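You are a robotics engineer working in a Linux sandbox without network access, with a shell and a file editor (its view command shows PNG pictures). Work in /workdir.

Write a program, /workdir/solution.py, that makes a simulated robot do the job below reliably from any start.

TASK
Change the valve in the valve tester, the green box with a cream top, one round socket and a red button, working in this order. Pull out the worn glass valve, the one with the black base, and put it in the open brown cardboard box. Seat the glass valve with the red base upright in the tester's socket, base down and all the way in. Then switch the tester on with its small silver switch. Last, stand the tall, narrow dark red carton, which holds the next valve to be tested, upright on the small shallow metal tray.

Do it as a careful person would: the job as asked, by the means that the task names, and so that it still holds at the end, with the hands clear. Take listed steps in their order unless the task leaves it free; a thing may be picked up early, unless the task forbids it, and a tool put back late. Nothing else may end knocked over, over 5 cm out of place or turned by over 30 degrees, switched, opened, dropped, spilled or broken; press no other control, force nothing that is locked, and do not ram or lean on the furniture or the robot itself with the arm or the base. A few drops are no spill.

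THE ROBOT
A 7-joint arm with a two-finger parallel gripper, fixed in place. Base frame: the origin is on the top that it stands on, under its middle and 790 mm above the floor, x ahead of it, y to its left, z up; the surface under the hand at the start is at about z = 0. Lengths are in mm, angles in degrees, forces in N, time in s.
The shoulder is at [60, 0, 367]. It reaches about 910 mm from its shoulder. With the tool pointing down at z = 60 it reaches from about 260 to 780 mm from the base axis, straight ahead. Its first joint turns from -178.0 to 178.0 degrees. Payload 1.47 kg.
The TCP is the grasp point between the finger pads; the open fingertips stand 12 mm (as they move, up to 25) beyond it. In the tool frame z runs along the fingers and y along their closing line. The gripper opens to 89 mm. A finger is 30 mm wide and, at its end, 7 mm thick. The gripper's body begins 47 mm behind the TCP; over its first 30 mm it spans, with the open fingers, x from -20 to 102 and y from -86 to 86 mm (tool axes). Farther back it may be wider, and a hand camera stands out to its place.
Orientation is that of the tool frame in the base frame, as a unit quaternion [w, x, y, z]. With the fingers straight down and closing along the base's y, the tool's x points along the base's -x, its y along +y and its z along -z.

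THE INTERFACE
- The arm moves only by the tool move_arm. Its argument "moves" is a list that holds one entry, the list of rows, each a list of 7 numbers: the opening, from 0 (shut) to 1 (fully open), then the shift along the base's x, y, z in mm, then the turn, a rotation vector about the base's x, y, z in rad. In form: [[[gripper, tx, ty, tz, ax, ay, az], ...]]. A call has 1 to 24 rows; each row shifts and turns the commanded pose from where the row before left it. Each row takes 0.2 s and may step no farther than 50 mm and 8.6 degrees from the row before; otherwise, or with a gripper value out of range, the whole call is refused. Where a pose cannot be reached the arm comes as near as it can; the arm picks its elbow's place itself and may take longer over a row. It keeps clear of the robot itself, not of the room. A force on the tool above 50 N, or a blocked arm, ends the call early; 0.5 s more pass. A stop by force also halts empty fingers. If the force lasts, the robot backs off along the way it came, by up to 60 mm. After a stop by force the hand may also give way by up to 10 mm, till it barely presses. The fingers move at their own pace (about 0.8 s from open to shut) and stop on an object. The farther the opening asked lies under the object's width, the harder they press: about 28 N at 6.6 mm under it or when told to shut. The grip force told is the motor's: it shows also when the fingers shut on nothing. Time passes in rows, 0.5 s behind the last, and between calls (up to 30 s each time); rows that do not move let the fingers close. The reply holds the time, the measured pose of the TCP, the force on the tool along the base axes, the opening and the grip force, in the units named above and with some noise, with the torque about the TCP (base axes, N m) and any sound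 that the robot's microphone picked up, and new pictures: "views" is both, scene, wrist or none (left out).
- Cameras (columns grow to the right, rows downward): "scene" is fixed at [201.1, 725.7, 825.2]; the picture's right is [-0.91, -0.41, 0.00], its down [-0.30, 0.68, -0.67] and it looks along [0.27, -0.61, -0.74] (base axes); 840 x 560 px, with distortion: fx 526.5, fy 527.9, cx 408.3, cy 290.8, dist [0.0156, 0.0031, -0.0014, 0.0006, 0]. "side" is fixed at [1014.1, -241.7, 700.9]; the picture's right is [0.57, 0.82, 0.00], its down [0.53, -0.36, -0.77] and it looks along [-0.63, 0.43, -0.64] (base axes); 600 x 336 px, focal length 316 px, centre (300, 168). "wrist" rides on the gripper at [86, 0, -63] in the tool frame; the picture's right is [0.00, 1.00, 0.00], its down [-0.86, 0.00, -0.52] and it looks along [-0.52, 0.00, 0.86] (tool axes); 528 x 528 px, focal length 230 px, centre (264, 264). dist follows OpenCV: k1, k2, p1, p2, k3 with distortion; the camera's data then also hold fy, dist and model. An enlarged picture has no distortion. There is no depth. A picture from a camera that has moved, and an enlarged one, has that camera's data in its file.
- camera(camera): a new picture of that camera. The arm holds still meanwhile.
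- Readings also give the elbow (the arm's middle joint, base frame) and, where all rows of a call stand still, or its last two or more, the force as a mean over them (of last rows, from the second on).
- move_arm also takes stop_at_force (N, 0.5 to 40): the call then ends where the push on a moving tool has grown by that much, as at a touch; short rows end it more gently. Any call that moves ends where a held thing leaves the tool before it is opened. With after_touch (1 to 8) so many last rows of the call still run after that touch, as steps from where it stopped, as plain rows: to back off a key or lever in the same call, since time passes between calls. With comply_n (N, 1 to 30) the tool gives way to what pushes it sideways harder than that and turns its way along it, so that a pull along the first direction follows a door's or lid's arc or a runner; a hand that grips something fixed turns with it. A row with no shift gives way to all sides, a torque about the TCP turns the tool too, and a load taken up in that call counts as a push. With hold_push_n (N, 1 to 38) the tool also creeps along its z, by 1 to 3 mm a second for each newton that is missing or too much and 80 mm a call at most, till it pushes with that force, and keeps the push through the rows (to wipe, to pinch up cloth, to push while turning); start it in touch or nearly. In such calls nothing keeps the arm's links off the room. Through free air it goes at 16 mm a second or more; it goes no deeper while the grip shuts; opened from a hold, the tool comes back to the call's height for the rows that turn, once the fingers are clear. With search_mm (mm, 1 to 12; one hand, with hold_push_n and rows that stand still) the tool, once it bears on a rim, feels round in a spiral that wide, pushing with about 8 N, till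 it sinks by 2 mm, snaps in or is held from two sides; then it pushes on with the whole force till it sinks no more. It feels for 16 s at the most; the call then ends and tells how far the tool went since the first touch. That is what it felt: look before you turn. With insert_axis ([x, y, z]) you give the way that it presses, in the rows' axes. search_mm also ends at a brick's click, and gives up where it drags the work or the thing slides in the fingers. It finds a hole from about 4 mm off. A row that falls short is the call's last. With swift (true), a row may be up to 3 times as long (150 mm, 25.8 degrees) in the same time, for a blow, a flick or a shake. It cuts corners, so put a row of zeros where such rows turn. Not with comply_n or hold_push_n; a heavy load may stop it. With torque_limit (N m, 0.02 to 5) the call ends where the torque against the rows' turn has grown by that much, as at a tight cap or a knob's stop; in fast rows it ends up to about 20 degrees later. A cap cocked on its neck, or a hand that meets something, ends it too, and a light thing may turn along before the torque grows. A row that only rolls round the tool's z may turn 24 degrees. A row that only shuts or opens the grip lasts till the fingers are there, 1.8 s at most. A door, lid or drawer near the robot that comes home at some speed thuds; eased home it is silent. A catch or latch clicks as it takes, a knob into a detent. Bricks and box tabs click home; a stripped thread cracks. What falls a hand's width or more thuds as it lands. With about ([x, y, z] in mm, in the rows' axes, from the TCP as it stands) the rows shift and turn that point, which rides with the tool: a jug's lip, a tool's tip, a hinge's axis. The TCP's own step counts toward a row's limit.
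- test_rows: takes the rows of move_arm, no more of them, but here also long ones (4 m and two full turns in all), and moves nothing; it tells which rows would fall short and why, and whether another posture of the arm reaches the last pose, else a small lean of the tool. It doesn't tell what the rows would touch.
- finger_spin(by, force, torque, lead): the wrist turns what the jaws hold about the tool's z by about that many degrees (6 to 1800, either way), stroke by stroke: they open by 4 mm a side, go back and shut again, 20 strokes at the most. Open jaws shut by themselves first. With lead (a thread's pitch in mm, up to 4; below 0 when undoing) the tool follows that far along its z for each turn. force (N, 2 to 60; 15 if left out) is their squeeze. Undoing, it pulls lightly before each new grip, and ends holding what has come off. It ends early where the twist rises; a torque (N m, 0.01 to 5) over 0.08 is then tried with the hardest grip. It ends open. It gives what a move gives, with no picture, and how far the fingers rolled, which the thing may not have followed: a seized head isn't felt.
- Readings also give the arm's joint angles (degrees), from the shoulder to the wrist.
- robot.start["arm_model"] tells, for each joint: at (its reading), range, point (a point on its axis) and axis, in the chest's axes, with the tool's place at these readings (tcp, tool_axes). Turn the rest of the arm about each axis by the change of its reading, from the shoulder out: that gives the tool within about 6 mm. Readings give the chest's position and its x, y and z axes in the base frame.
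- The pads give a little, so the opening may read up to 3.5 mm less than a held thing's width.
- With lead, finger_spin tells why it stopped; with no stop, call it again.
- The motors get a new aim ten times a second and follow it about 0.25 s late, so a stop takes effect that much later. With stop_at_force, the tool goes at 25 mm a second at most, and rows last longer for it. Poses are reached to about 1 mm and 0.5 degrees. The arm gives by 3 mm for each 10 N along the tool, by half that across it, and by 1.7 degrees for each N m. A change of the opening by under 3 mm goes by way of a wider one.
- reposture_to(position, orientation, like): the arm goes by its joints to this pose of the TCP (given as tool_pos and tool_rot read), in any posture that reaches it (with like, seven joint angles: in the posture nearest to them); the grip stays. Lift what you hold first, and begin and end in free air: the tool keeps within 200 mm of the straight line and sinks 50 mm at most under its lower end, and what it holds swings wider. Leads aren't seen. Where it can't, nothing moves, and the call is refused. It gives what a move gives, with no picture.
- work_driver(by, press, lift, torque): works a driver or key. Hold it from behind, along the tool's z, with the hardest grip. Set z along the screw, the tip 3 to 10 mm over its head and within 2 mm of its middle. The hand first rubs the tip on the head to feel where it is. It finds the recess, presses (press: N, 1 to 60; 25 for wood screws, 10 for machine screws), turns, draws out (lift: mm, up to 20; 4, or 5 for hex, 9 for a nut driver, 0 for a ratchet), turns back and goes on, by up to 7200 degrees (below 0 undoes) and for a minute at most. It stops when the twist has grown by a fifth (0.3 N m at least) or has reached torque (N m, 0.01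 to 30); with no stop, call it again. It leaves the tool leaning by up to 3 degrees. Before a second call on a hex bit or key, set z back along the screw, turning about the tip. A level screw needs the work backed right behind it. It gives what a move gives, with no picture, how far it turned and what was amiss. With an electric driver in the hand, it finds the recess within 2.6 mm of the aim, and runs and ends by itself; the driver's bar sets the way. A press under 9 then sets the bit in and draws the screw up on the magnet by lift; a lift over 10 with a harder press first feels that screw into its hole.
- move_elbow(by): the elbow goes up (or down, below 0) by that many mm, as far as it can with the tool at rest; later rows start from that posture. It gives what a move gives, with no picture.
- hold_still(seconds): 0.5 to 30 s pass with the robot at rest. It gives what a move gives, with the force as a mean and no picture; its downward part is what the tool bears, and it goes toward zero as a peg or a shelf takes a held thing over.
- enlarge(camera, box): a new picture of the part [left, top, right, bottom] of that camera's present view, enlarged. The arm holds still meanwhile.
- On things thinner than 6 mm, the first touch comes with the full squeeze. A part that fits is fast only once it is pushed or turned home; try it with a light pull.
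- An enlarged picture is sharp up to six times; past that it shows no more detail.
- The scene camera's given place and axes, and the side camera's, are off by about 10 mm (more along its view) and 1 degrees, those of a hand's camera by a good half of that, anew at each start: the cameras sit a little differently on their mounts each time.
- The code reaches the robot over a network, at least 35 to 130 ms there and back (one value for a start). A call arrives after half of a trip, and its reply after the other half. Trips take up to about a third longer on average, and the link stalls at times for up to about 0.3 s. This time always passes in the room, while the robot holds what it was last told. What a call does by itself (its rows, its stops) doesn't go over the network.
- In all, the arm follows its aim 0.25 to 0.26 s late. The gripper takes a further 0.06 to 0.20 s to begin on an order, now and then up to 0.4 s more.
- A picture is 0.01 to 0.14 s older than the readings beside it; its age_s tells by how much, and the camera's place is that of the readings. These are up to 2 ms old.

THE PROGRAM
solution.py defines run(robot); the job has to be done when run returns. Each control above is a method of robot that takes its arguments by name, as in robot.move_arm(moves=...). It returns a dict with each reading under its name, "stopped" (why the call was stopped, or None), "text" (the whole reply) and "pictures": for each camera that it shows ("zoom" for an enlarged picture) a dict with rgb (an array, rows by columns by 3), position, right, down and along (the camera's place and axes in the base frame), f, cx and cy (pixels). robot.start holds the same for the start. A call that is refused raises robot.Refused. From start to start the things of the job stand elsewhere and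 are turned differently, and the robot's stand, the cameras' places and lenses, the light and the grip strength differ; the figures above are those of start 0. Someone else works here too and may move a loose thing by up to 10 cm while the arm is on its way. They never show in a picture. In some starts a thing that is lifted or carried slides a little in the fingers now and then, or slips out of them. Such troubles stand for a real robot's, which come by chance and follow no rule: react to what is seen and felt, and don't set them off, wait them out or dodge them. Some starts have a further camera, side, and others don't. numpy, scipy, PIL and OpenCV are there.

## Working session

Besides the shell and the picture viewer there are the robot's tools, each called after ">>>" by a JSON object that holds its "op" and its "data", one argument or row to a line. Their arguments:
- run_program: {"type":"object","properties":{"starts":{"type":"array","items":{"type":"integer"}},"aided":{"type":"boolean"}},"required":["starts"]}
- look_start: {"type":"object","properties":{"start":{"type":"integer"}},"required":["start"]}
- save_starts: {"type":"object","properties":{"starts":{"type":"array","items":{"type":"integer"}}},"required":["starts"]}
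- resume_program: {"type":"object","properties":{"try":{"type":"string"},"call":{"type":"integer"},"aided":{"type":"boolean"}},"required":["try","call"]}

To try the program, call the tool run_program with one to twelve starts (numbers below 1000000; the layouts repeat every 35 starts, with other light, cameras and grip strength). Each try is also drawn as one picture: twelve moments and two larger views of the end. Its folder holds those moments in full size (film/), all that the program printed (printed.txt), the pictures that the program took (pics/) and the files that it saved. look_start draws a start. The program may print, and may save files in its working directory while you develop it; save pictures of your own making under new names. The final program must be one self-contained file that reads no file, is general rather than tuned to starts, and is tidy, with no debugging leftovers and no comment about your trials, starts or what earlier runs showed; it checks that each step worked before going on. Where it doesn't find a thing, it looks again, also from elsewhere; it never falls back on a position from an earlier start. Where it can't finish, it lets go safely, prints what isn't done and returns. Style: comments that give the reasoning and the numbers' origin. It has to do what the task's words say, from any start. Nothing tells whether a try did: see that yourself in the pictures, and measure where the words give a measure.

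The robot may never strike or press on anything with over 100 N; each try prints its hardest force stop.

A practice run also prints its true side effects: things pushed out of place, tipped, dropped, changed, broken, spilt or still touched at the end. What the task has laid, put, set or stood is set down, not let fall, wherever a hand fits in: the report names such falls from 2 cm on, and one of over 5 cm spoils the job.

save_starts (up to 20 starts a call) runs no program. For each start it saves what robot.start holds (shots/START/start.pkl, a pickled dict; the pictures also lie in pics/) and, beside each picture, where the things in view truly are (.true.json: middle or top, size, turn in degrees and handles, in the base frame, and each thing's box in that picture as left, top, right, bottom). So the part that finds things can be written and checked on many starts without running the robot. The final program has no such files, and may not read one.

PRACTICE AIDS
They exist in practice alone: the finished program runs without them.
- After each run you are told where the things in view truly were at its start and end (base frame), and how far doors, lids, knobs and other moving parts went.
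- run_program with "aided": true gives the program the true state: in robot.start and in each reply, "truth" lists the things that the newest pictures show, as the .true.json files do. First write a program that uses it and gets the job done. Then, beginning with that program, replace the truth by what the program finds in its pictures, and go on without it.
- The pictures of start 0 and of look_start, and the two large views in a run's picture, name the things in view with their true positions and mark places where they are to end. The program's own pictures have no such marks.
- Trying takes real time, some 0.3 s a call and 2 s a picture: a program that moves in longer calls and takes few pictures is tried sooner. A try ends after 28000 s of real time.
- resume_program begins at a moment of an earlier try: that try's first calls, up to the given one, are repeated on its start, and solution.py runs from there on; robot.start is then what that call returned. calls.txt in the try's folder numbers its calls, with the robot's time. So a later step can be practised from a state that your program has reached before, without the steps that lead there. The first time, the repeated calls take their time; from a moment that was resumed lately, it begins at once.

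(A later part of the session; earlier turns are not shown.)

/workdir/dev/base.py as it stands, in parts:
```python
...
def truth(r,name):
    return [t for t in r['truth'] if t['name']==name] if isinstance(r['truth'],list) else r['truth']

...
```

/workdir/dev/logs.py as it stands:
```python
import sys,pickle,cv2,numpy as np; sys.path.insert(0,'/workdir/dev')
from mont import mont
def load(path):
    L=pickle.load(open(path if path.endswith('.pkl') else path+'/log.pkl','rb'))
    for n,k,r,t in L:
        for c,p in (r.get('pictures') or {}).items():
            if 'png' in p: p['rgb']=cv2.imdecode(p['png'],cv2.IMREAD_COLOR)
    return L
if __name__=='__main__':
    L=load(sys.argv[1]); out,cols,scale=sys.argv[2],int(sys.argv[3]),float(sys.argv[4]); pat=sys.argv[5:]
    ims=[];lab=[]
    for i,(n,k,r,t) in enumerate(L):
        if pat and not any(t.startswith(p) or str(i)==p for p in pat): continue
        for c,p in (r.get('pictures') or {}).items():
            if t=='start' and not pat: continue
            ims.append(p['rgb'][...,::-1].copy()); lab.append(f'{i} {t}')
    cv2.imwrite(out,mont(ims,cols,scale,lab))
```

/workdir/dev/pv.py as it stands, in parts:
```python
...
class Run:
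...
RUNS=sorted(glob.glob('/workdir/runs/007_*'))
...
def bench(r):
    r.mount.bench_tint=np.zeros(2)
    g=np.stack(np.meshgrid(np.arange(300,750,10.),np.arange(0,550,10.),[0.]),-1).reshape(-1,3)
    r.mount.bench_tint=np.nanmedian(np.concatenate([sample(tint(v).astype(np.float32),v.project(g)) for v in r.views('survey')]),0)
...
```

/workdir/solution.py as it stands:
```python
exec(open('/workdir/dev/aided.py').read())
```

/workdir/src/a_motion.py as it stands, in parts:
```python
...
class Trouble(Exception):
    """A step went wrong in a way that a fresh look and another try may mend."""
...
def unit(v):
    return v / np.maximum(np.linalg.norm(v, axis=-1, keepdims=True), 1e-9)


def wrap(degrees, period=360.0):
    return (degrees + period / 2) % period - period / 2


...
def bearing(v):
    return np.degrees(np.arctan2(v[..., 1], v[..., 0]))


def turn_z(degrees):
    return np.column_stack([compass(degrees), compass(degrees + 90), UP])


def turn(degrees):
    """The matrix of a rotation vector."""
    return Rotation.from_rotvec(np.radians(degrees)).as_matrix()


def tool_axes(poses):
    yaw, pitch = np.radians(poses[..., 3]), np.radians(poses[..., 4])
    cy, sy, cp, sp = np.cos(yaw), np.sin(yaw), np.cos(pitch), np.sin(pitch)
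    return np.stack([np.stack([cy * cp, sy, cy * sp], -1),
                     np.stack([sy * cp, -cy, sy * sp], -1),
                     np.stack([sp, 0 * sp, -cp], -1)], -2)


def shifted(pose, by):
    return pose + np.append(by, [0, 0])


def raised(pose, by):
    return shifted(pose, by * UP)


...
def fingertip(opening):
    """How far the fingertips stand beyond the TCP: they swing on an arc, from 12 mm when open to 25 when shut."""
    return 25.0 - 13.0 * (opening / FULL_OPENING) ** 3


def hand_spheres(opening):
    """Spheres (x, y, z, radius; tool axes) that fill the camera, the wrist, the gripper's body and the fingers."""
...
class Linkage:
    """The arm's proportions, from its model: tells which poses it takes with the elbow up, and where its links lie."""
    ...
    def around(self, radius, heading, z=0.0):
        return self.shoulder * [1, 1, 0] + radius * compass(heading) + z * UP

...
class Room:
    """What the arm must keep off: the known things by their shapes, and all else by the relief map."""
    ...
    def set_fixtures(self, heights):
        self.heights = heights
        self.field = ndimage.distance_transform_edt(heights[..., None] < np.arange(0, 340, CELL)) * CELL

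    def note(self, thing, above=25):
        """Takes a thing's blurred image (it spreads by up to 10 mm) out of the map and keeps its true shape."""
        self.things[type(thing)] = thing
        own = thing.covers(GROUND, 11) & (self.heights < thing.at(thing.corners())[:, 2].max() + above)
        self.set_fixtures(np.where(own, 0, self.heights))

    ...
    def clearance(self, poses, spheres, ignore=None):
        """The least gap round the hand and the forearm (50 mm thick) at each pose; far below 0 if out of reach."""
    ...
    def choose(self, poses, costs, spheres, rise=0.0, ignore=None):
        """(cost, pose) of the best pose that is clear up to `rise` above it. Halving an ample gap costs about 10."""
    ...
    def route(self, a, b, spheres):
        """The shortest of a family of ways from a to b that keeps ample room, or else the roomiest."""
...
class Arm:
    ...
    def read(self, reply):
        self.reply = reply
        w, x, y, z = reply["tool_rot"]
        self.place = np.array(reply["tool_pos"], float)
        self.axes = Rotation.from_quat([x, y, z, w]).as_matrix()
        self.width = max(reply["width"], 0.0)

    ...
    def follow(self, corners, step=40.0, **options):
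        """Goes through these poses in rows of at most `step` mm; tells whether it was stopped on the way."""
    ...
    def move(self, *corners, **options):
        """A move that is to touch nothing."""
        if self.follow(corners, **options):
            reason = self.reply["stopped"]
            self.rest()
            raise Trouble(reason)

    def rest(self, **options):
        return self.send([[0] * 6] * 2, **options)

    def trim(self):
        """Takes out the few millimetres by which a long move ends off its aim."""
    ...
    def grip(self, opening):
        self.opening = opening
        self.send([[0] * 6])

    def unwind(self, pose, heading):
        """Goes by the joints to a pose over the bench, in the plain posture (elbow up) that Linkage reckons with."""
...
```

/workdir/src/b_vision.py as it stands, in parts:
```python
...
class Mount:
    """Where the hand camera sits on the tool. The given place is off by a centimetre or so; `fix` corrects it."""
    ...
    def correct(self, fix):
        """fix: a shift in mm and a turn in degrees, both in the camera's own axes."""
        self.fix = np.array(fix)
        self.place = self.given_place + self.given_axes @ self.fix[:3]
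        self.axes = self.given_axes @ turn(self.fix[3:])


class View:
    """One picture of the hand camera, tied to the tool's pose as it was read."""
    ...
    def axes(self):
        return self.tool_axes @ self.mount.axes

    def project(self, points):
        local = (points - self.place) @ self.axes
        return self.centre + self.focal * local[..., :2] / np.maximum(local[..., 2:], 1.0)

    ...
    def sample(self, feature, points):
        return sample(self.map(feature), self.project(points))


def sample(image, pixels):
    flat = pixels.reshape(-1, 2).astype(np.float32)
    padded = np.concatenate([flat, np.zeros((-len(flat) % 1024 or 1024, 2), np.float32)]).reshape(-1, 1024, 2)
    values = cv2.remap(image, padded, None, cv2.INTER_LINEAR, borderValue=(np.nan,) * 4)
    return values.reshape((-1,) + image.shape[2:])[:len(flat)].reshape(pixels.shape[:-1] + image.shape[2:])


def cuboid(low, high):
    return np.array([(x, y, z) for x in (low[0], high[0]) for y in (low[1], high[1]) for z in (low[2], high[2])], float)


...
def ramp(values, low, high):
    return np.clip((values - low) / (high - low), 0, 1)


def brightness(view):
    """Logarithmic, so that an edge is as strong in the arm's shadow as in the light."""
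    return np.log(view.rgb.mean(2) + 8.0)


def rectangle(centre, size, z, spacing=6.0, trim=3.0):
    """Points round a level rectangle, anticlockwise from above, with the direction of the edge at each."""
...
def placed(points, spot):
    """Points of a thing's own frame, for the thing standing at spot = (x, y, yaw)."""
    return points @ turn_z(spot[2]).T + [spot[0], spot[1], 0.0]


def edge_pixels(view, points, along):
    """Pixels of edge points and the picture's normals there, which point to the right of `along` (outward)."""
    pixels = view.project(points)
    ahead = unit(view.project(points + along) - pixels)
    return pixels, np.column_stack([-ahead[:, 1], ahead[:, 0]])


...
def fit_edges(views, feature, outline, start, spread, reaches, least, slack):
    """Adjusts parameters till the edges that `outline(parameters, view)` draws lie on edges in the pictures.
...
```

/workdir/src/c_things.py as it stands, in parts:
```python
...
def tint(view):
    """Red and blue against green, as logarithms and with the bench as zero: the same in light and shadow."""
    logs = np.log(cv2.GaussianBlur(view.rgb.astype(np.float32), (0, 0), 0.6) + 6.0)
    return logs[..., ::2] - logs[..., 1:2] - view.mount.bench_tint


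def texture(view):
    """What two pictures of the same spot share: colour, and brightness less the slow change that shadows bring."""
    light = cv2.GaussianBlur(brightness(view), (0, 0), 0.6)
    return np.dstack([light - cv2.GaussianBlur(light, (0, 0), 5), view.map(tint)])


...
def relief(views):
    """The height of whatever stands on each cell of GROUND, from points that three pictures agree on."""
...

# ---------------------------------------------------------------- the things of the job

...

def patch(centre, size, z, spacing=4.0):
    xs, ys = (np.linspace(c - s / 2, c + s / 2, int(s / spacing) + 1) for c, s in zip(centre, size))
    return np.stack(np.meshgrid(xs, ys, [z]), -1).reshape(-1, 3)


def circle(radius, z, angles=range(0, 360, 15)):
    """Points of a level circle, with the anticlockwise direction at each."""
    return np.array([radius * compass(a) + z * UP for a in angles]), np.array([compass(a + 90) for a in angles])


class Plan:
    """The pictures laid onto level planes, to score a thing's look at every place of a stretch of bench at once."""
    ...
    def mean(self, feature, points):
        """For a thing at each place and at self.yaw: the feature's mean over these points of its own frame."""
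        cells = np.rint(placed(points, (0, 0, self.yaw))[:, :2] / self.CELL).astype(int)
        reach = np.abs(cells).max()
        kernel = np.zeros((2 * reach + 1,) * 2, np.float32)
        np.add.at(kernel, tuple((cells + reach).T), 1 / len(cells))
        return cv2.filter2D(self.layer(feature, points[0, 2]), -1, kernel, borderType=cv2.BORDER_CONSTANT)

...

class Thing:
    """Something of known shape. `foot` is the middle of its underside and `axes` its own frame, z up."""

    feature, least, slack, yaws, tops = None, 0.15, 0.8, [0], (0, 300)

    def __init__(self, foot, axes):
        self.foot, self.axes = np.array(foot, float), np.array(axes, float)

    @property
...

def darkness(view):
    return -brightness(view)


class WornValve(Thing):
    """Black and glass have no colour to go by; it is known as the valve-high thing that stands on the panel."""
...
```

```bash
cd /workdir; python3 - <<'E'
s=open('src/c_things.py').read()
head=s[:s.index('class Thing:')]
open('src/c_looks.py','w').write(head.rstrip()+'\n')
import os; os.rename('src/c_things.py','tmp/c_things_old.py')
E
cat > src/d_things.py <<'E'


# ---------------------------------------------------------------- the things of the job

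SPINS = np.arange(-150, 151, 10.0)  # the tool's yaw against the arm's heading; the last joint allows a little more


class Thing:
    """Something of known shape and size. `foot` is the middle of its underside and `axes` its own frame, z up."""

    name, size = "", (0, 0, 0)
    # Its outline is an edge in `feature` of at least `least`, within `slack` mm of the model's. Where it stands,
    # more than the share `sure` of that outline shows; beside it, one or two sides match at the most.
    feature, least, slack, sure = None, 0.15, 0.8, 0.45
    yaws, tops, small = [0], (0, 300), False
    vouched = False  # set where a search from several sides found it at a place that a single look had doubted

    def __init__(self, foot, axes):
        self.foot, self.axes = np.array(foot, float), np.array(axes, float)

    @property
    def yaw(self):
        return bearing(self.axes[:, 0])

    @property
    def middle(self):
        return self.at([0, 0, self.size[2] / 2])

    @property
    def upright(self):
        return self.axes[2, 2] > 0.95

    def at(self, points):
        return self.foot + np.asarray(points, float) @ self.axes.T

    def local(self, points):
        return (points - self.foot) @ self.axes

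    def out_of(self, place, axes):
        """The same thing in the base frame, if it is given in the frame that has this place and these axes."""
        return type(self)(place + axes @ self.foot, axes @ self.axes)

    def into(self, place, axes):
        return self.out_of(-place @ axes, axes.T)

    def corners(self, margin=0.0):
        x, y, z = self.size
        return cuboid((-x / 2 - margin, -y / 2 - margin, -margin), (x / 2 + margin, y / 2 + margin, z + margin))

    def parts(self):
        """Cuboids (centre, size) in its own frame that the hand keeps off."""
        return [((0, 0, self.size[2] / 2), self.size)]

    def blocks(self):
        return [(self.at(centre), self.axes, size) for centre, size in self.parts()]

    def covers(self, points, margin):
        """Which of these points lie under or over the thing, or within the margin of that."""
        outline = cv2.convexHull(np.float32(self.at(self.corners(margin))[:, :2]))[:, 0]
        sides = np.roll(outline, -1, 0) - outline
        away = points[..., None, :2] - outline
        return (sides[:, 0] * away[..., 1] - sides[:, 1] * away[..., 0] >= 0).all(-1)

    @classmethod
    def find(cls, plan):
        """The best of the likely spots whose outline the pictures bear out and whose height is right, or None."""
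        best, best_mark = None, 0.0
        for spot, score in plan.best(cls.score, cls.yaws):
            if score < 0.12:
                break
            thing, share = cls([*spot[:2], 0], turn_z(spot[2])).fitted(plan.views)
            top = np.percentile(np.append(plan.heights[thing.covers(GROUND, 0)], 0), 85)
            if cls.tops[0] <= top <= cls.tops[1] and share > cls.sure and score * share ** 2 > best_mark:
                best, best_mark = thing, score * share ** 2
        return best

    def silhouette(self, view, corners, spacing):
        """Points along the outline that a convex solid with these corners has in the picture."""
        ring = corners[cv2.convexHull(np.float32(view.project(self.at(corners))), clockwise=True, returnPoints=False)[:, 0]]
        points, along = [], []
        for a, b in zip(ring, np.roll(ring, -1, 0)):
            shares = np.linspace(0.08, 0.92, max(2, int(np.linalg.norm(b - a) / spacing)))
            points += [a + share * (b - a) for share in shares]
            along += [unit(b - a)] * len(shares)
        return np.array(points), np.array(along)

    def fitted(self, views, spread=(8, 8, 0.01, 0.01, 0.01, 8), frame=np.eye(3), reach=7.0):
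        """A copy moved onto the edges in these pictures, and the share of its outline that was borne out.

        `spread` is the play (mm, degrees) along and about the axes of `frame`; `reach` is in mm.
        """
        def moved(change):
            return type(self)(self.foot + frame @ change[:3], turn(frame @ change[3:]) @ self.axes)

        edges = {view: self.edges(view) for view in views}

        def outline(change, view):
            thing, (points, along) = moved(change), edges[view]
            return edge_pixels(view, thing.at(points), along @ thing.axes.T)

        per_mm = max(view.focal / np.linalg.norm(self.middle - view.place) for view in views)
        slack = max(1.5, self.slack * per_mm)
        reaches = np.maximum(reach * per_mm * np.array([1, 0.6, 0.3, 0.15]), 1.5 * slack)
        change, share = fit_edges(views, type(self).feature, outline, np.zeros(6), np.array(spread), reaches,
                                  self.least, slack)
        return moved(change), share


class Place(Thing):
    """Somewhere to set a thing down. spots() gives rows of x, y, z, the lean allowed and the cost of the spot."""

    # The hand comes and leaves `hover` above its lowest pose. A touch that comes over `leeway` mm early is a touch
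    # on the rim. `askew` is the cost of each degree by which the hand is out of square with the place.
    rim, hover, leeway, askew = 0.0, 70.0, 7.0, 0.0


class Tester(Place):
    """Its frame: the middle of the panel, x to the right and y to the back for someone reading the panel."""

    name, size, feature, yaws, rim, sure = "valve tester", (200, 170, 60), brightness, range(0, 360, 6), 14.0, 0.4
    SOCKET = np.array([30, 25, 64.0])  # the floor of the socket, which is 36 mm wide inside
    SWITCH = np.array([-70, -40, 60.0])  # the lever's pivot
    DISPLAY = patch((45, -45), (62, 15), 60, 1.5)

    @staticmethod
    def score(mean):
        """A pale panel with a dark edge, a dark display and a red button."""
        panel = np.concatenate([patch((-45, 30), (85, 85), 60, 8), patch((0, -68), (170, 10), 60, 8),
                                patch((78, 25), (20, 90), 60, 8)])
        return (mean(light, panel) * (1 - mean(light, rectangle((0, 0), (206, 176), 60)[0]))
                * (1 - mean(light, Tester.DISPLAY)) * mean(redness, patch((-20, -50), (12, 8), 65)))

    def edges(self, view):
        (panel, around), (display, along) = rectangle((0, 0), (190, 160), 60), rectangle((45, -45), (74, 24), 60)
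        return np.concatenate([panel, display]), np.concatenate([around, -along])

    def parts(self):
        """Its case, socket, switch and button."""
        return [((0, 0, 30), self.size), ((30, 25, 69), (42, 42, 18)), ((-70, -40, 72), (14, 28, 26)),
                ((-20, -50, 64), (28, 22, 10))]

    def spots(self):
        return np.array([[*self.at(self.SOCKET), 0, 0]])

    def holds(self, valve):
        return valve.upright and np.linalg.norm(self.local(valve.foot) - self.SOCKET) < 7

    def is_on(self, view):
        """Its display then shows orange figures: about 1 in ochre, against under 0.3 when it is dark."""
        return np.percentile(np.nan_to_num(view.sample(ochre, self.at(self.DISPLAY))), 90) > 0.5

    def calibrated(self, views):
        """Fits the panel's place and the camera's seat on the hand together, and corrects the mount.

        The panel is a flat pattern of known size, so pictures from several sides tell the two apart. The last
        parameter is how far blur makes pale parts spread, in pixels.
        """
        mount, (points, along) = views[0].mount, self.edges(None)

        def outline(parameters, view):
            if not np.array_equal(mount.fix, parameters[3:9]):
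                mount.correct(parameters[3:9])
            pixels, normals = edge_pixels(view, placed(points, parameters), along @ turn_z(parameters[2]).T)
            return pixels + parameters[9] * normals, normals

        best, share = fit_edges(views, brightness, outline, [*self.foot[:2], self.yaw, *mount.fix, 0.6],
                                np.array([20, 20, 5, 6, 6, 12, 0.7, 0.7, 0.7, 0.5]), (12, 8, 4, 2, 2), 0.15, 1.5)
        mount.correct(best[3:9] if share > self.sure else np.zeros(6))
        for view in views:
            view.maps.clear()
        if share <= self.sure:
            raise Trouble("the valve tester isn't seen well")
        return Tester([*best[:2], 0], turn_z(best[2]))


class Lamp(Thing):
    """The work lamp over the tester (shade and arm, in the tester's frame). It hangs above the hand camera's view."""

    def parts(self):
        return [((0, -44, 560), (130, 130, 100)), ((-150, 25, 580), (300, 200, 50))]


class Box(Place):
    """Open at the top, 200 by 160 mm inside; its flaps hang down outside."""

    name, size, feature, yaws = "cardboard box", (248, 208, 100), ochre, range(0, 180, 5)
    least, slack, rim, hover, leeway = 0.08, 3.0, 94.0, 115.0, 30.0

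    @staticmethod
    def score(mean):
        return (mean(cardboard, patch((0, 0), (190, 150), 100, 10)) * mean(cardboard, rectangle((0, 0), (204, 164), 100)[0]) ** 2
                * (1 - mean(cardboard, rectangle((0, 0), (230, 190), 100)[0])))

    def edges(self, view):
        """The rim, wherever the flaps don't stand out beyond it in the picture."""
        rim = cuboid((-108, -88, 100), (108, 88, 100))[::2]
        points, along = self.silhouette(view, np.concatenate([rim, cuboid((-124, -104, 25), (124, 104, 25))[::2]]), 8)
        return points[points[:, 2] > 99], along[points[:, 2] > 99]

    def parts(self):
        walls = []
        for side in (-1, 1):
            walls += [((side * 104, 0, 50), (8, 176, 100)), ((0, side * 84, 50), (216, 8, 100)),
                      ((side * 114, 0, 32), (20, 176, 64)), ((0, side * 94, 32), (216, 20, 64))]
        return walls

    def spots(self):
        """Best in the middle and upright. A valve leaning by 12 degrees still rights itself; at 30 it lies down."""
        floor = patch((0, 0), (150, 110), 6, 11)
        return np.array([[*self.at(point), lean, np.hypot(*point[:2]) / 20 + cost]
                         for point in floor for lean, cost in ((0, 0), (12, 12), (30, 40))])

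    def holds(self, thing):
        return (np.abs(self.local(thing.middle)) < (100, 80, 70)).all()


class Tray(Place):
    name, size, feature, yaws = "metal tray", (94, 70, 14), brightness, range(0, 180, 5)
    least, slack, sure, tops, rim, hover, askew = 0.1, 1.6, 0.5, (0, 35), 12.0, 90.0, 0.15

    @staticmethod
    def score(mean):
        """A low ring in the relief, grey within. Its rim shines: on each side it is brighter than the bench outside."""
        sides = [mean(brightness, patch(middle, size, 14, 3))
                 - mean(brightness, patch(middle + 6 * unit(np.array(middle, float)), size, 14, 3))
                 for middle, size in (((44, 0), (0, 60)), ((-44, 0), (0, 60)), ((0, 32), (84, 0)), ((0, -32), (84, 0)))]
        return (np.prod(ramp(np.array(sides), -0.05, 0.5), 0) ** 0.25 * mean((10, 25), rectangle((0, 0), (90, 66), 14, 4)[0])
                * (1 - mean(coloured, patch((0, 0), (70, 46), 2))) ** 2)

    def edges(self, view):
        return rectangle((0, 0), self.size[:2], 14, 3)

    def spots(self):
        return np.array([[*self.at([x, 0, 2]), 0, abs(x) / 2] for x in (0, -12, 12)])

    def holds(self, thing):
        return thing.upright and (np.abs(self.local(thing.at(thing.corners()))[:, :2]) < (47, 35)).all()


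class Item(Thing):
    """Something to be carried: `width` across where it is gripped, and within `radius` of its long axis."""

    width, radius = 0.0, 0.0

    def spheres(self):
        """They reach 10 mm beyond the foot, since it may slide that far in the fingers on the way."""
        return np.array([[*self.at([0, 0, z]), self.radius] for z in np.linspace(self.radius - 10, self.size[2] - self.radius, 5)])

    def grip_yaws(self, heading):
        return heading + SPINS

    def grips(self, heading):
        """Groups of (poses, costs); all poses of a group hold the thing in the same way.

        A deep grip leaves most length to slide along. A slight lean outward suits the arm, and turns the camera
        toward the thing.
        """
        yaws = self.grip_yaws(heading)
        for depth, shallow in ((28, 0), (19, 6), (10, 14), (2, 24)):
            for pitch, awkward in ((10, 0), (20, 0.5), (0, 1), (28, 2), (-10, 3), (36, 4), (45, 7)):
                poses = np.array([[*self.at([0, 0, self.size[2] - depth]), yaw, pitch] for yaw in yaws])
                yield poses, shallow + awkward + np.abs(yaws - heading) / 40


class Carton(Item):
    name, size, feature, yaws = "dark red carton", (38, 38, 95), blush, range(0, 90, 8)
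    least, slack, tops, width, radius = 0.08, 1.2, (75, 120), 38.0, 26.0

    @staticmethod
    def score(mean):
        return (mean(redness, patch((0, 0), (30, 30), 95)) * mean(redness, patch((0, 0), (26, 26), 55))
                * mean(redness, patch((0, 0), (26, 26), 10)) * (1 - mean(redness, rectangle((0, 0), (48, 48), 95, 4)[0])))

    def edges(self, view):
        return self.silhouette(view, self.corners(), 2.5)

    def grip_yaws(self, heading):
        return heading + wrap(self.yaw + 90 * np.arange(4) - heading)


class Valve(Item):
    """A base 31 mm wide and 21 high under a glass 28 mm wide."""

    size, small, width, radius = (31, 31, 81), True, 28.0, 16.0

    @classmethod
    def find_on(cls, tester, heights):
        """Glass has no colour to go by; a valve on the tester is known as the thing of its height there."""
        high = tester.covers(GROUND, 10) & (heights > 110) & (heights < 165)
        labels, count = ndimage.label(ndimage.binary_closing(high))
        if count == 0:
            return None
        blob = labels == 1 + np.argmax(np.bincount(labels.ravel())[1:])
        middle, socket = GROUND[blob].mean(0), tester.at(Tester.SOCKET)
        if blob.sum() < 5:
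            return None
        return cls(socket if np.linalg.norm((middle - socket)[:2]) < 14 else middle + 60 * UP, np.eye(3))


class RedValve(Valve):
    name, feature, least, tops = "valve with the red base", blush, 0.08, (40, 100)

    @staticmethod
    def score(mean):
        return (mean(redness, circle(12, 10)[0]) * (1 - mean(redness, circle(23, 10)[0])) ** 2
                * (1 - mean(redness, patch((0, 0), (12, 12), 55))))

    def edges(self, view):
        """The base's near lower edge, the near foot of the glass, and the base's far upper edge behind the glass."""
        near = bearing(self.local(view.place))
        lower, foot = circle(15.5, 0, near + np.arange(-75, 76, 5)), circle(14.1, 21, near + np.arange(-70, 71, 5))
        far = circle(15.5, 20, near + np.r_[70:150:5, 215:295:5])
        return np.concatenate([lower[0], foot[0], far[0]]), np.concatenate([lower[1], -foot[1], far[1]])


class WornValve(Valve):
    name, feature, least, slack, sure = "valve with the black base", darkness, 0.1, 1.0, 0.38

    @classmethod
    def find(cls, plan):
        return None

    def edges(self, view):
        rings = [(15.5, 0), (15.5, 20), (14.3, 66), (12.5, 73.5), (8, 79), (0.1, 81)]
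        return self.silhouette(view, np.concatenate([circle(radius, z)[0] for radius, z in rings]), 2.5)
E
python3 - <<'E'
s=open('/workdir/src/c_looks.py').read()
s=s.replace('''def patch(centre''','''def darkness(view):
    return -brightness(view)


def patch(centre''')
s=s.replace("# ---------------------------------------------------------------- the things of the job","# ---------------------------------------------------------------- how things look")
open('/workdir/src/c_looks.py','w').write(s)
E
cat > src/e_job.py <<'E'


# ---------------------------------------------------------------- the job

class Job:
    HOVER = 70.0  # mm above a grip: the fingertips are then 20 mm over the thing's top
    # The sweep over the bench, as (radius, heading, height) about the arm's first axis. Its poses lie 100 mm over
    # the tallest things of a workbench and short of the lamp, and some 80 mm apart, which suits stereo.
    SWEEP = [(380, -6, 350), (380, 6, 350), (380, 18, 350), (380, 30, 350), (380, 42, 350), (380, 54, 350),
             (490, 56, 340), (610, 52, 320), (600, 40, 320), (490, 42, 340), (490, 29, 340), (490, 16, 340)]

    def __init__(self, robot):
        self.robot = robot
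        self.arm = Arm(robot)
        self.mount = Mount(self.arm)
        self.linkage = Linkage(robot.start)
        self.room = Room(self.linkage)
        self.things = self.room.things
        self.last_known = {}

    # ---- moving

    def spheres(self):
        hand = hand_spheres(self.arm.width)
        return np.concatenate([hand, self.arm.held.spheres()]) if self.arm.held else hand

    def travel(self, pose):
        self.arm.move(*self.room.route(self.arm.pose, pose, self.spheres()), step=35 if self.arm.held else 45)

    def back_off(self):
        """Straight up, over the things of the job, and takes stock of what the fingers hold."""
        arm = self.arm
        if arm.held and arm.width < arm.held.width / 2:
            self.last_known[type(arm.held)] = arm.held.out_of(arm.place, arm.axes)
            arm.held = None
            self.robot.hold_still(seconds=2)  # for it to come to rest
        if arm.pose[2] < 185:
            arm.follow([raised(arm.pose, 185 - arm.pose[2])], step=20)
        if not arm.held and arm.opening < FULL_OPENING:
            arm.grip(FULL_OPENING)

    def vantage(self, point, spin=0.0):
        """A roomy pose with the camera straight over the point, or None."""
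        poses, costs = [], []
        for z in (175, 200, 240, 290):
            for pitch in (5, 20, 35):
                for more in (0, -20, 20):
                    pose = np.array([0, 0, z, self.linkage.heading(point) + spin + more, pitch])
                    poses.append(shifted(pose, (point - tool_axes(pose) @ self.mount.place) * [1, 1, 0]))
                    costs.append(abs(z - 200) / 25 + abs(pitch - 20) / 8 + abs(more) / 10)
        return self.room.choose(np.array(poses), np.array(costs), self.spheres())[1]

    # ---- looking

    def look(self, thing=None):
        """A picture from where the hand is, enlarged round the thing if that is small."""
        arm = self.arm
        if thing and thing.small:
            arm.rest()
            whole = View(self.mount.first_picture, arm, self.mount)
            pixels, side = whole.project(thing.at(thing.edges(whole)[0])), len(whole.rgb)
            margin = 20 * whole.focal / np.linalg.norm(thing.foot - whole.place)
            size = int(np.clip(np.ptp(pixels, axis=0).max() + 2 * margin, side / 6, side))
            left, top = np.clip((pixels.min(0) + pixels.max(0) - size) / 2, 0, side - size).astype(int).tolist()
            picture = self.robot.enlarge(camera="wrist", box=[left, top, left + size, top + size])["pictures"]["zoom"]
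        else:
            picture = arm.rest(views="wrist")["pictures"]["wrist"]
        view = View(picture, arm, self.mount)
        if arm.held and type(thing) is not type(arm.held):
            view.hidden.append(arm.held.at(arm.held.corners(5)))
        return view

    def look_from(self, stations):
        """Pictures from over these (point, spin), as far as the arm gets there."""
        views = []
        for point, spin in stations:
            pose = self.vantage(point, spin)
            if pose is not None:
                self.travel(pose)
                views.append(self.look())
        return views

    def survey(self, attempt):
        """Maps the bench, calibrates the camera on the tester's panel and finds the things of the job."""
        poses = [np.append(self.linkage.around(*station), [station[1] + 15 * attempt, 25]) for station in self.SWEEP]
        if attempt == 0:
            self.arm.unwind(poses[0], poses[0][3])
        elif Lamp in self.things:
            self.travel(poses[0])
        views = []
        for pose in poses:
            self.arm.move(pose, step=45)
            views.append(self.look())
        # Most of the ground in view is bare bench, which is grey: its tint is the camera's colour cast.
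        self.mount.bench_tint += np.nanmedian([sample(tint(view), view.project(GROUND[40:130:2, 80:190:2])) for view in views], (0, 1, 2))
        area = GROUND[0, 0, :2], GROUND[-1, -1, :2]
        spot, _ = next(Plan(views, None, *area).best(Tester.score, Tester.yaws))
        tester = Tester([*spot[:2], 0], turn_z(spot[2])).calibrated(views)
        self.things[Lamp] = Lamp(tester.foot, tester.axes)
        self.room.set_fixtures(relief(views))
        # Only pictures with the hand turned tell a sideways error of the camera's seat from one of the panel's place.
        tester = tester.calibrated(views + self.look_from([(tester.foot, spin) for spin in (70, 0, -70)]))
        plan = Plan(views, relief(views), *area)
        self.room.set_fixtures(plan.heights)
        self.room.note(tester)
        for kind in (Box, Tray, Carton, RedValve, WornValve):
            self.recognise(kind, plan)
        return True

    def recognise(self, kind, plan):
        thing = kind.find(plan)
        if not thing and issubclass(kind, Valve) and Tester in self.things:
            if kind is WornValve or kind in self.last_known:
                thing = kind.find_on(self.things[Tester], plan.heights)
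        if thing:
            self.room.note(thing)
        return thing

    def need(self, kind):
        """The thing; if it is lost, it is looked for where it was last, and then all over the bench."""
        if kind in self.things:
            return self.things[kind]
        last = self.last_known.get(kind)
        places = [self.linkage.around(*place) for place in ((620, 5), (430, 15), (620, 25), (430, 45), (700, 47))]
        if last:
            places = [last.foot] + sorted(places, key=lambda place: np.linalg.norm(place - last.foot))
        for place in places:
            heading = self.linkage.heading(place)
            centre = self.linkage.around(np.clip(np.linalg.norm((place - self.linkage.shoulder)[:2]), 420, 780), heading)
            views = self.look_from([(centre + turn_z(heading) @ [ahead, aside, 0], 0) for ahead, aside in
                                    ((-30, 0), (-30, 80), (-100, 45), (-100, -45), (-30, -80))])
            if len(views) >= 3:
                thing = self.recognise(kind, Plan(views, relief(views), place[:2] - 200, place[:2] + 200))
                if thing:
                    thing.vouched = bool(last) and np.linalg.norm(thing.foot - last.foot) < 6
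                    return thing
        raise Trouble(f"the {kind.name} isn't found")

    def confirm(self, kind):
        """Looks whether a thing is still where it was seen; gives the small shift by which its place was off."""
        believed = self.things[kind]
        seen, share = believed.fitted([self.look(believed)])
        if share < kind.sure:
            if believed.vouched:
                return np.zeros(3)
            self.last_known[kind] = self.things.pop(kind)
            raise Trouble(f"the {kind.name} is no longer where it was")
        self.things[kind] = seen
        if np.abs(seen.at(seen.corners()) - believed.at(seen.corners())).max() > 6:
            raise Trouble(f"the {kind.name} has shifted")
        return seen.foot - believed.foot

    def check_grip(self):
        """Looks at the held thing, which may have slid down in the fingers or swung about the line they close on."""
        arm = self.arm
        believed = arm.held.out_of(arm.place, arm.axes)
        view = self.look(believed)
        fits = []
        for slide in (0, 9, 18, 27):
            for swing in (0, -10, 10):
                guess = arm.held.out_of(arm.place - slide * UP, arm.axes @ turn([0, swing, 0]))
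                fits.append(guess.fitted([view], (10, 2, 10, 0.01, 10, 0.01), arm.axes))
        seen, share = max(fits, key=lambda fit: fit[1])
        # One picture tells the distance to about 2 mm, so the place known from before the grip is kept within that.
        if share > seen.sure and np.linalg.norm(seen.at(seen.corners()) - believed.at(seen.corners()), axis=1).max() > 4:
            arm.held = seen.into(arm.place, arm.axes)

    # ---- taking and putting

    def plan_put(self, held, place):
        """(cost, pose) of the best pose that stands a thing, held in this way, on the place."""
        up = held.axes[:, 2]
        spots = np.repeat(place.spots(), len(SPINS), 0)
        spins = np.resize(SPINS, len(spots))
        poses = np.column_stack([spots[:, :3], self.linkage.heading(spots[:, :3]) + spins,
                                 np.degrees(np.arctan2(up[0], -up[2])) + spots[:, 3]])
        poses[:, :3] -= tool_axes(poses) @ held.foot
        costs = spots[:, 4] + np.abs(spins) / 40 + place.askew * np.abs(wrap(poses[:, 3] - place.yaw, 90))
        return self.room.choose(poses, costs, hand_spheres(held.width + 20), place.hover, type(held))

    def plan_take(self, thing, place):
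        """(cost, pose) of the grip that is best for taking the thing and for setting it down together."""
        best = (np.inf, None)
        for poses, costs in thing.grips(self.linkage.heading(thing.foot)):
            if costs.min() < best[0]:
                cost, pose = self.room.choose(poses, costs, hand_spheres(thing.width + 26), self.HOVER, type(thing))
                if cost < best[0]:
                    cost += self.plan_put(thing.into(pose[:3], tool_axes(pose)), place)[0]
                if cost < best[0]:
                    best = cost, pose
        return best

    def take(self, kind, pose):
        arm = self.arm
        # A valve in the socket is where the socket is, and the panel is much the plainer to see.
        seated = self.things[Tester].holds(self.things[kind])
        self.travel(raised(pose, self.HOVER))
        pose = shifted(pose, self.confirm(Tester if seated else kind))
        arm.grip(kind.width + 26)
        arm.move(raised(pose, self.HOVER))
        arm.trim()
        arm.move(pose, step=10, stop_at_force=4)
        if kind is not WornValve and not seated:
            arm.move(shifted(pose, self.confirm(kind)), step=10)
        arm.trim()
        arm.grip(0)
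        arm.rest()
        thing = self.last_known[kind] = self.things.pop(kind)
        if abs(arm.width - kind.width) > 5:
            arm.grip(kind.width + 26)
            raise Trouble(f"the fingers didn't get the {kind.name}")
        arm.held = thing.into(arm.place, arm.axes)
        arm.held.foot[1] -= arm.held.middle[1]  # the fingers centre it
        arm.move(raised(arm.pose, self.HOVER), step=12)

    def lower(self, pose, place):
        """Lowers the held thing till it touches; tells whether that was on the place's floor."""
        arm = self.arm
        touched = arm.follow([raised(pose, place.rim + 8)], step=10, stop_at_force=4)
        if not touched:
            arm.trim()
            touched = arm.follow([raised(pose, -10)], step=10, stop_at_force=4)
        arm.rest()
        return touched and arm.place[2] - pose[2] < place.leeway

    def put(self, goal):
        arm, kind = self.arm, type(self.arm.held)

        def hover(nudge):
            pose = self.plan_put(arm.held, self.things[goal])[1]
            if pose is None:
                raise Trouble(f"the hand has no room at the {goal.name}")
            pose = shifted(pose, turn_z(pose[3]) @ [*nudge, 0])
            self.travel(raised(pose, goal.hover))
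            return pose

        hover((0, 0))
        self.confirm(goal)
        # If it meets a rim, it has either just slid or the aim is off by more than the socket's play of 2.5 mm.
        for nudge in ((0, 0), (0, 0), (3, 0), (-3, 0), (0, 3), (0, -3), (6, 0), (-6, 0)):
            if kind is not WornValve:
                self.check_grip()
            pose = hover(nudge)
            if self.lower(pose, self.things[goal]):
                break
            arm.move(raised(pose, goal.hover), step=20)
        else:
            raise Trouble(f"the {kind.name} doesn't go down in the {goal.name}")
        foot = arm.held.out_of(pose[:3], tool_axes(pose)).foot
        self.things[kind] = kind(foot, turn_z(pose[3]))
        arm.held = None
        arm.grip(kind.width + 20)
        arm.move(raised(pose, goal.hover), step=20)
        if kind is not WornValve:
            self.confirm(kind)

    def bring(self, kind, goal):
        """One try at getting a thing to its place; tells whether it is there."""
        place = self.need(goal)
        if not self.arm.held:
            thing = self.need(kind)
            if place.holds(thing):
                return True
            pose = self.plan_take(thing, place)[1]
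            if pose is None:
                raise Trouble(f"the hand has no room to take the {kind.name}")
            self.take(kind, pose)
        self.put(goal)
        return self.things[goal].holds(self.things[kind])

    # ---- the switch

    def switch_on(self, attempt):
        """Tips the lever toward the back with the flat of the shut fingers; tells whether the display is lit."""
        arm, tester = self.arm, self.need(Tester)
        back, heading = tester.axes[:, 1], self.linkage.heading(tester.foot)
        # The fingertips start 32 mm in front of the pivot and 13 mm over the panel, which clears the lever's collar.
        tips = tester.at(Tester.SWITCH + [0, -32, 13])
        poses = np.array([[*tips, heading + wrap(tester.yaw + side - heading), pitch] for side in (180, 0) for pitch in (15, 5, 25)])
        poses[:, :3] -= fingertip(0) * tool_axes(poses)[..., 2]
        costs = np.abs(poses[:, 3] - heading) / 40 + np.abs(poses[:, 4] - 15) / 5
        pose = self.room.choose(poses, costs, hand_spheres(0), self.HOVER, Tester)[1]
        if pose is None:
            raise Trouble("the hand has no room at the switch")
        self.travel(raised(pose, self.HOVER))
        pose = shifted(pose, self.confirm(Tester))
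        arm.grip(0)
        arm.move(pose, step=10, stop_at_force=4)
        arm.trim()
        # The lever takes about 3 N and catches only near its end, so the last millimetres are crept till it stops.
        if not arm.follow([shifted(pose, 23 * back)], step=4, stop_at_force=12):
            arm.follow([shifted(pose, (29 + attempt) * back)], step=0.6, stop_at_force=5 + attempt)
        arm.move(pose, raised(pose, self.HOVER), step=15)
        arm.grip(FULL_OPENING)
        return any(tester.is_on(view) for view in self.look_from([(tester.at(Tester.DISPLAY.mean(0)), 0)]))

    # ---- the whole

    def persist(self, step, attempts):
        """Tries a step till it tells that it has worked."""
        for attempt in range(attempts):
            try:
                if attempt:
                    self.back_off()
                if step(attempt):
                    return True
            except (Trouble, self.robot.Refused) as trouble:
                print("Trying again:", trouble)
        return False


def run(robot):
    job = Job(robot)
    steps = [("finding the valve tester", job.survey, 3),
             ("putting the worn valve in the box", lambda attempt: job.bring(WornValve, Box), 8),
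             ("seating the new valve", lambda attempt: job.bring(RedValve, Tester), 8),
             ("switching the tester on", job.switch_on, 4),
             ("standing the carton on the tray", lambda attempt: job.bring(Carton, Tray), 8)]
    while steps and job.persist(*steps[0][1:]):
        steps.pop(0)
    job.persist(lambda attempt: job.back_off() or True, 2)
    print("Not done: " + "; ".join(step[0] for step in steps) if steps else "All steps are done.")
E
cat > dev/tail.py <<'E'


# ======== DEV ONLY
import pickle, time, traceback, builtins
np.set_printoptions(precision=1, suppress=True, linewidth=200)
_LOG = []
def log(*a): _LOG.append(' '.join(str(x) for x in a))
def print(*a): log('PRINT', *a); builtins.print(*a)
class Rec:
    def __init__(s, robot): s.r = robot; s.start = robot.start; s.Refused = robot.Refused; s.log = [('start', {}, robot.start, 'start')]; s.stack = ['']; s.truth = robot.start.get('truth', []); s.clock = 0
    def __getattr__(s, n):
        def f(**k):
            r = getattr(s.r, n)(**k); s.log.append((n, k, r, s.stack[-1])); s.clock = r.get('clock', s.clock)
            if r.get('pictures'): s.truth = r.get('truth', [])
            if r.get('stopped'): log('    STOP', len(s.log) - 1, r['stopped'][:90], r.get('tool_pos'), r.get('force'), r.get('width'))
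            snd = [l for l in r.get('text', '').split('\n') if 'sound' in l]
            if snd: log('    SOUND', len(s.log) - 1, snd)
            return r
        return f
    def save(s):
        for n, k, r, t in s.log:
            for c, p in (r.get('pictures') or {}).items():
                if 'rgb' in p: p['png'] = cv2.imencode('.png', p.pop('rgb'))[1]
        pickle.dump(s.log, open('log.pkl', 'wb')); open('trace.txt', 'w').write('\n'.join(_LOG) + '\n')
_TN = {'Box': 'mailing carton', 'Carton': 'boxed power valve', 'Tray': 'parts tray', 'RedValve': 'power valve', 'WornValve': 'power valve', 'Tester': 'valve tester socket'}
def _fmt(x, rb=None):
    if isinstance(x, type): return x.__name__
    if isinstance(x, Thing):
        o = '%s%s y%.0f t%.0f' % (type(x).__name__, x.foot, x.yaw, np.degrees(np.arccos(np.clip(x.axes[2, 2], -1, 1))))
        c = [t for t in (rb.truth if rb else []) if t['name'] == _TN.get(type(x).__name__)]
        if c:
            m = x.at(Tester.SOCKET) if isinstance(x, Tester) else x.middle
            t = min(c, key=lambda t: np.linalg.norm(np.array(t.get('centre', t.get('top'))) - m)); o += ' err%s tt%s' % (m - t.get('centre', t.get('top')), t.get('tilt'))
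        return o
    if isinstance(x, tuple): return '(' + ', '.join(_fmt(y, rb) for y in x) + ')'
    if isinstance(x, (float, np.floating)): return '%.2f' % x
    if isinstance(x, (Plan, View, list)): return type(x).__name__
    return str(x)
def _trace(rb, cls, name, quiet=False, after=None):
    f = getattr(cls, name)
    def g(self, *a, **k):
        tag = name + ''.join('_' + x.__name__ for x in a[:1] if isinstance(x, type)); rb.stack.append(tag); t = time.process_time(); i = len(rb.log); out = '!'
        try:
            out = f(self, *a, **k); return out
        finally:
            rb.stack.pop()
            if not quiet: log('[%d-%d t%.0f c%.1f] %s(%s) -> %s %s' % (i, len(rb.log) - 1, rb.clock, time.process_time() - t, name, ', '.join(_fmt(x) for x in a), _fmt(out, rb), after(self, *a) if after else ''))
    setattr(cls, name, g)
_run = run
def run(robot):
    rb = Rec(robot); t0 = time.time()
    for n in ('survey', 'recognise', 'confirm', 'plan_take', 'take', 'put', 'switch_on', 'back_off'): _trace(rb, Job, n)
    for n in ('look_from', 'need'): _trace(rb, Job, n, quiet=True)
    _trace(rb, Job, 'check_grip', after=lambda j: _fmt(j.arm.held.out_of(j.arm.place, j.arm.axes), rb) if j.arm.held else '')
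    _trace(rb, Job, 'lower', after=lambda j, p, pl: '%s gap %.0f' % (j.arm.place - p[:3], j.room.clearance(p[None], hand_spheres(50))[0]))
    ft = Thing.fitted
    def fitted(self, views, *a, **k):
        r = ft(self, views, *a, **k)
        if rb.stack[-1].startswith(('confirm', 'recog')) and (len(views) == 1 or r[1] > .3): log('      fit %.2f' % r[1], _fmt(r[0], rb))
        if rb.stack[-1] == 'check_grip': _G.append(r)
        if len(_G) == 12: b = max(_G, key=lambda x: x[1]); log('      grip first %.2f best %.2f' % (_G[0][1], b[1]), _fmt(b[0], rb)); _G.clear()
        return r
    _G = []; Thing.fitted = fitted
    on = Tester.is_on
    def is_on(self, view): log('      display %.2f' % np.percentile(np.nan_to_num(view.sample(ochre, self.at(self.DISPLAY))), 90)); return on(self, view)
    Tester.is_on = is_on
    if 'HOOK' in globals(): HOOK(rb)
    try: _run(rb)
    except Exception: log(traceback.format_exc()); builtins.print(traceback.format_exc()[-900:])
    finally: log('real %.0f clock %.0f' % (time.time() - t0, rb.clock)); rb.save()
E
cat > build.sh <<'E'
#!/bin/bash
# usage: build.sh [dev [hookfile]]
cd /workdir
cat src/a_*.py src/b_*.py src/c_*.py src/d_*.py src/e_*.py > solution.py
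if [ "$1" = dev ]; then cat dev/tail.py >> solution.py; [ -n "$2" ] && cat "$2" >> solution.py; fi
python3 -m py_compile solution.py && python3 -m pyflakes solution.py 2>/dev/null; wc -l solution.py
E
chmod +x build.sh; ./build.sh dev; sed -i 's/\[a-c\]_/[a-e]_/' dev/pv.py
```

```text
1360 solution.py
```

```bash
cd /workdir/dev; cat > t_plan.py <<'E'
from pv import *
def job_for(path):
    r=Run(path); bench(r)
    class R: start=r.L[0][2]
    j=Job(R); j.mount=r.mount; V=r.views('survey'); f='/workdir/tmp/H_%s.npy'%r.name
    if not os.path.exists(f): np.save(f,relief(V))
    te=Tester([*r.panel[:2],0],turn_z(r.panel[2])); j.things[Lamp]=Lamp(te.foot,te.axes)
    plan=Plan(V,np.load(f),GROUND[0,0,:2],GROUND[-1,-1,:2]); j.room.set_fixtures(plan.heights); j.room.note(te)
    for K,n in ((Box,'box'),(Tray,'tray'),(Carton,'carton'),(RedValve,'red'),(WornValve,'worn')):
        th=j.recognise(K,plan); print(n,None if th is None else (th.foot-r.truth[n]['c'])[:2],end=' ')
    print(); return j,r
if __name__=='__main__':
  for path in RUNS+['/workdir/runs/006_start3','/workdir/runs/006_start13']:
    t=time.time(); j,r=job_for(path); print(r.name,'%.0fs'%(time.time()-t))
    for K,G in ((WornValve,Box),(RedValve,Tester),(Carton,Tray)):
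        t=time.time(); th=j.things[K]; c,p=j.plan_take(th,j.things[G])
        if p is None: print('  NONE',K.name); continue
        held=th.into(p[:3],tool_axes(p)); c2,q=j.plan_put(held,j.things[G]); g=j.room.clearance(p[None],hand_spheres(K.width+26),K)[0]; g2=j.room.clearance(q[None],hand_spheres(K.width+20),K)[0]
        del j.things[K]; t1=time.time(); rt=j.room.route(raised(p,70),raised(q,G.hover),np.r_[hand_spheres(K.width),held.spheres()])
        print('  %s cost %.1f %s gap %.0f -> %s gap %.0f  route %d zmax %.0f %.1fs %.1fs'%(K.__name__,c,p,g,q,g2,len(rt),max(x[2] for x in rt),t1-t,time.time()-t1))
        j.things[K]=K(held.out_of(q[:3],tool_axes(q)).foot,np.eye(3))
E
python3 t_plan.py
```

```text
box [0.9 3.5] tray [-1.8  0.5] carton [ 0.4 -0.6] red [-1.7  1.7] worn [0. 0.] 
007_start1 33s
  WornValve cost 3.4 [732.  -53.  117.  -44.5  10. ] gap 17 -> [433.4 477.4  59.   51.9  10. ] gap 25  route 2 zmax 200 0.4s 0.1s
  RedValve cost 6.0 [320.3 343.7  62.   52.8  10. ] gap 24 -> [732.  -53.  126.   -4.5  10. ] gap 21  route 2 zmax 200 0.2s 0.1s
  Carton cost 23.7 [593.4 221.4  67.  122.   10. ] gap 5 -> [689.2 161.5  69.  -45.6  10. ] gap 19  route 3 zmax 175 0.5s 0.2s
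box [1.9 2.2] tray [-1.1  0.3] carton [-0.4  0.2] red [ 1.3 -0.1] worn [0. 0.] 
007_start11 31s
  WornValve cost 6.0 [732.  -53.  117.   55.5  20. ] gap 16 -> [410.5 437.8  59.   51.3  20. ] gap 24  route 2 zmax 200 0.6s 0.1s
  RedValve cost 7.9 [566.3 296.9  53.   70.4  10. ] gap 19 -> [732.  -53.  117.   55.5  10. ] gap 15  route 2 zmax 187 0.5s 0.0sTraceback (most recent call last):
  File "/workdir/dev/t_plan.py", line 19, in <module>
    del j.things[K]; t1=time.time(); rt=j.room.route(raised(p,70),raised(q,G.hover),np.r_[hand_spheres(K.width),held.spheres()])
                                        ~~~~~~~~~~~~^^^^^^^^^^^^^^^^^^^^^^^^^^^^^^^^^^^^^^^^^^^^^^^^^^^^^^^^^^^^^^^^^^^^^^^^^^^^
  File "/workdir/src/a_motion.py", line 229, in route
    raise Trouble("there is no clear way for the arm")
pv.Trouble: there is no clear way for the arm
```

```bash
cd /workdir/dev; cat > t_left.py <<'E'
from t_plan import *
ims=[]
for path in RUNS:
    j,r=job_for(path); H=np.load('/workdir/tmp/H_%s.npy'%r.name)
    for K in (Carton,RedValve):
        th=j.things[K]; i,k=np.rint((th.foot-GROUND[0,0])/5).astype(int)[:2]; row=[]
        for M in (H,j.room.heights):
            im=cv2.applyColorMap(np.clip(M[i-14:i+15,k-14:k+15]*1.6,0,255).astype(np.uint8),cv2.COLORMAP_TURBO); im=cv2.resize(im[::-1,::-1],None,fx=5,fy=5,interpolation=0)
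            P=th.at(th.corners()[[0,2,6,4]])-GROUND[i,k]; cv2.polylines(im,[(72-P[:,1::-1]).round().astype(np.int32)],True,(255,255,255)); row.append(im)
        ims.append(np.concatenate(row,0))
    pickle.dump((j.room.heights,{k.__name__:(t.foot,t.axes) for k,t in j.things.items()}),open('/workdir/tmp/room_%s.pkl'%r.name,'wb'))
cv2.imwrite('/workdir/tmp/m1.png',np.concatenate(ims,1))
E
python3 t_left.py
```

```text
box [0.9 3.5] tray [-1.8  0.5] carton [ 0.4 -0.6] red [-1.7  1.7] worn [0. 0.] 
box [1.9 2.2] tray [-1.1  0.3] carton [-0.4  0.2] red [ 1.3 -0.1] worn [0. 0.] 
box [-2.6  1.2] tray [0.6 0.5] carton [-0.2  0.2] red [ 0.9 -0.7] worn [-2.6 -1.7] 
box [-1.9  1.6] tray [-1.3  0.3] carton [ 0.1 -0.4] red [ 1.4 -1. ] worn [0. 0.] 
box [-3.4 -1.2] tray [-0.7  0.5] carton [-0.3 -0.6] red [-0.6  0.1] worn [0. 0.] 
box [3.1 0.9] tray [-1.4  0.9] carton [ 0.  -0.3] red [2.1 0.6] worn [0. 0.] 
```

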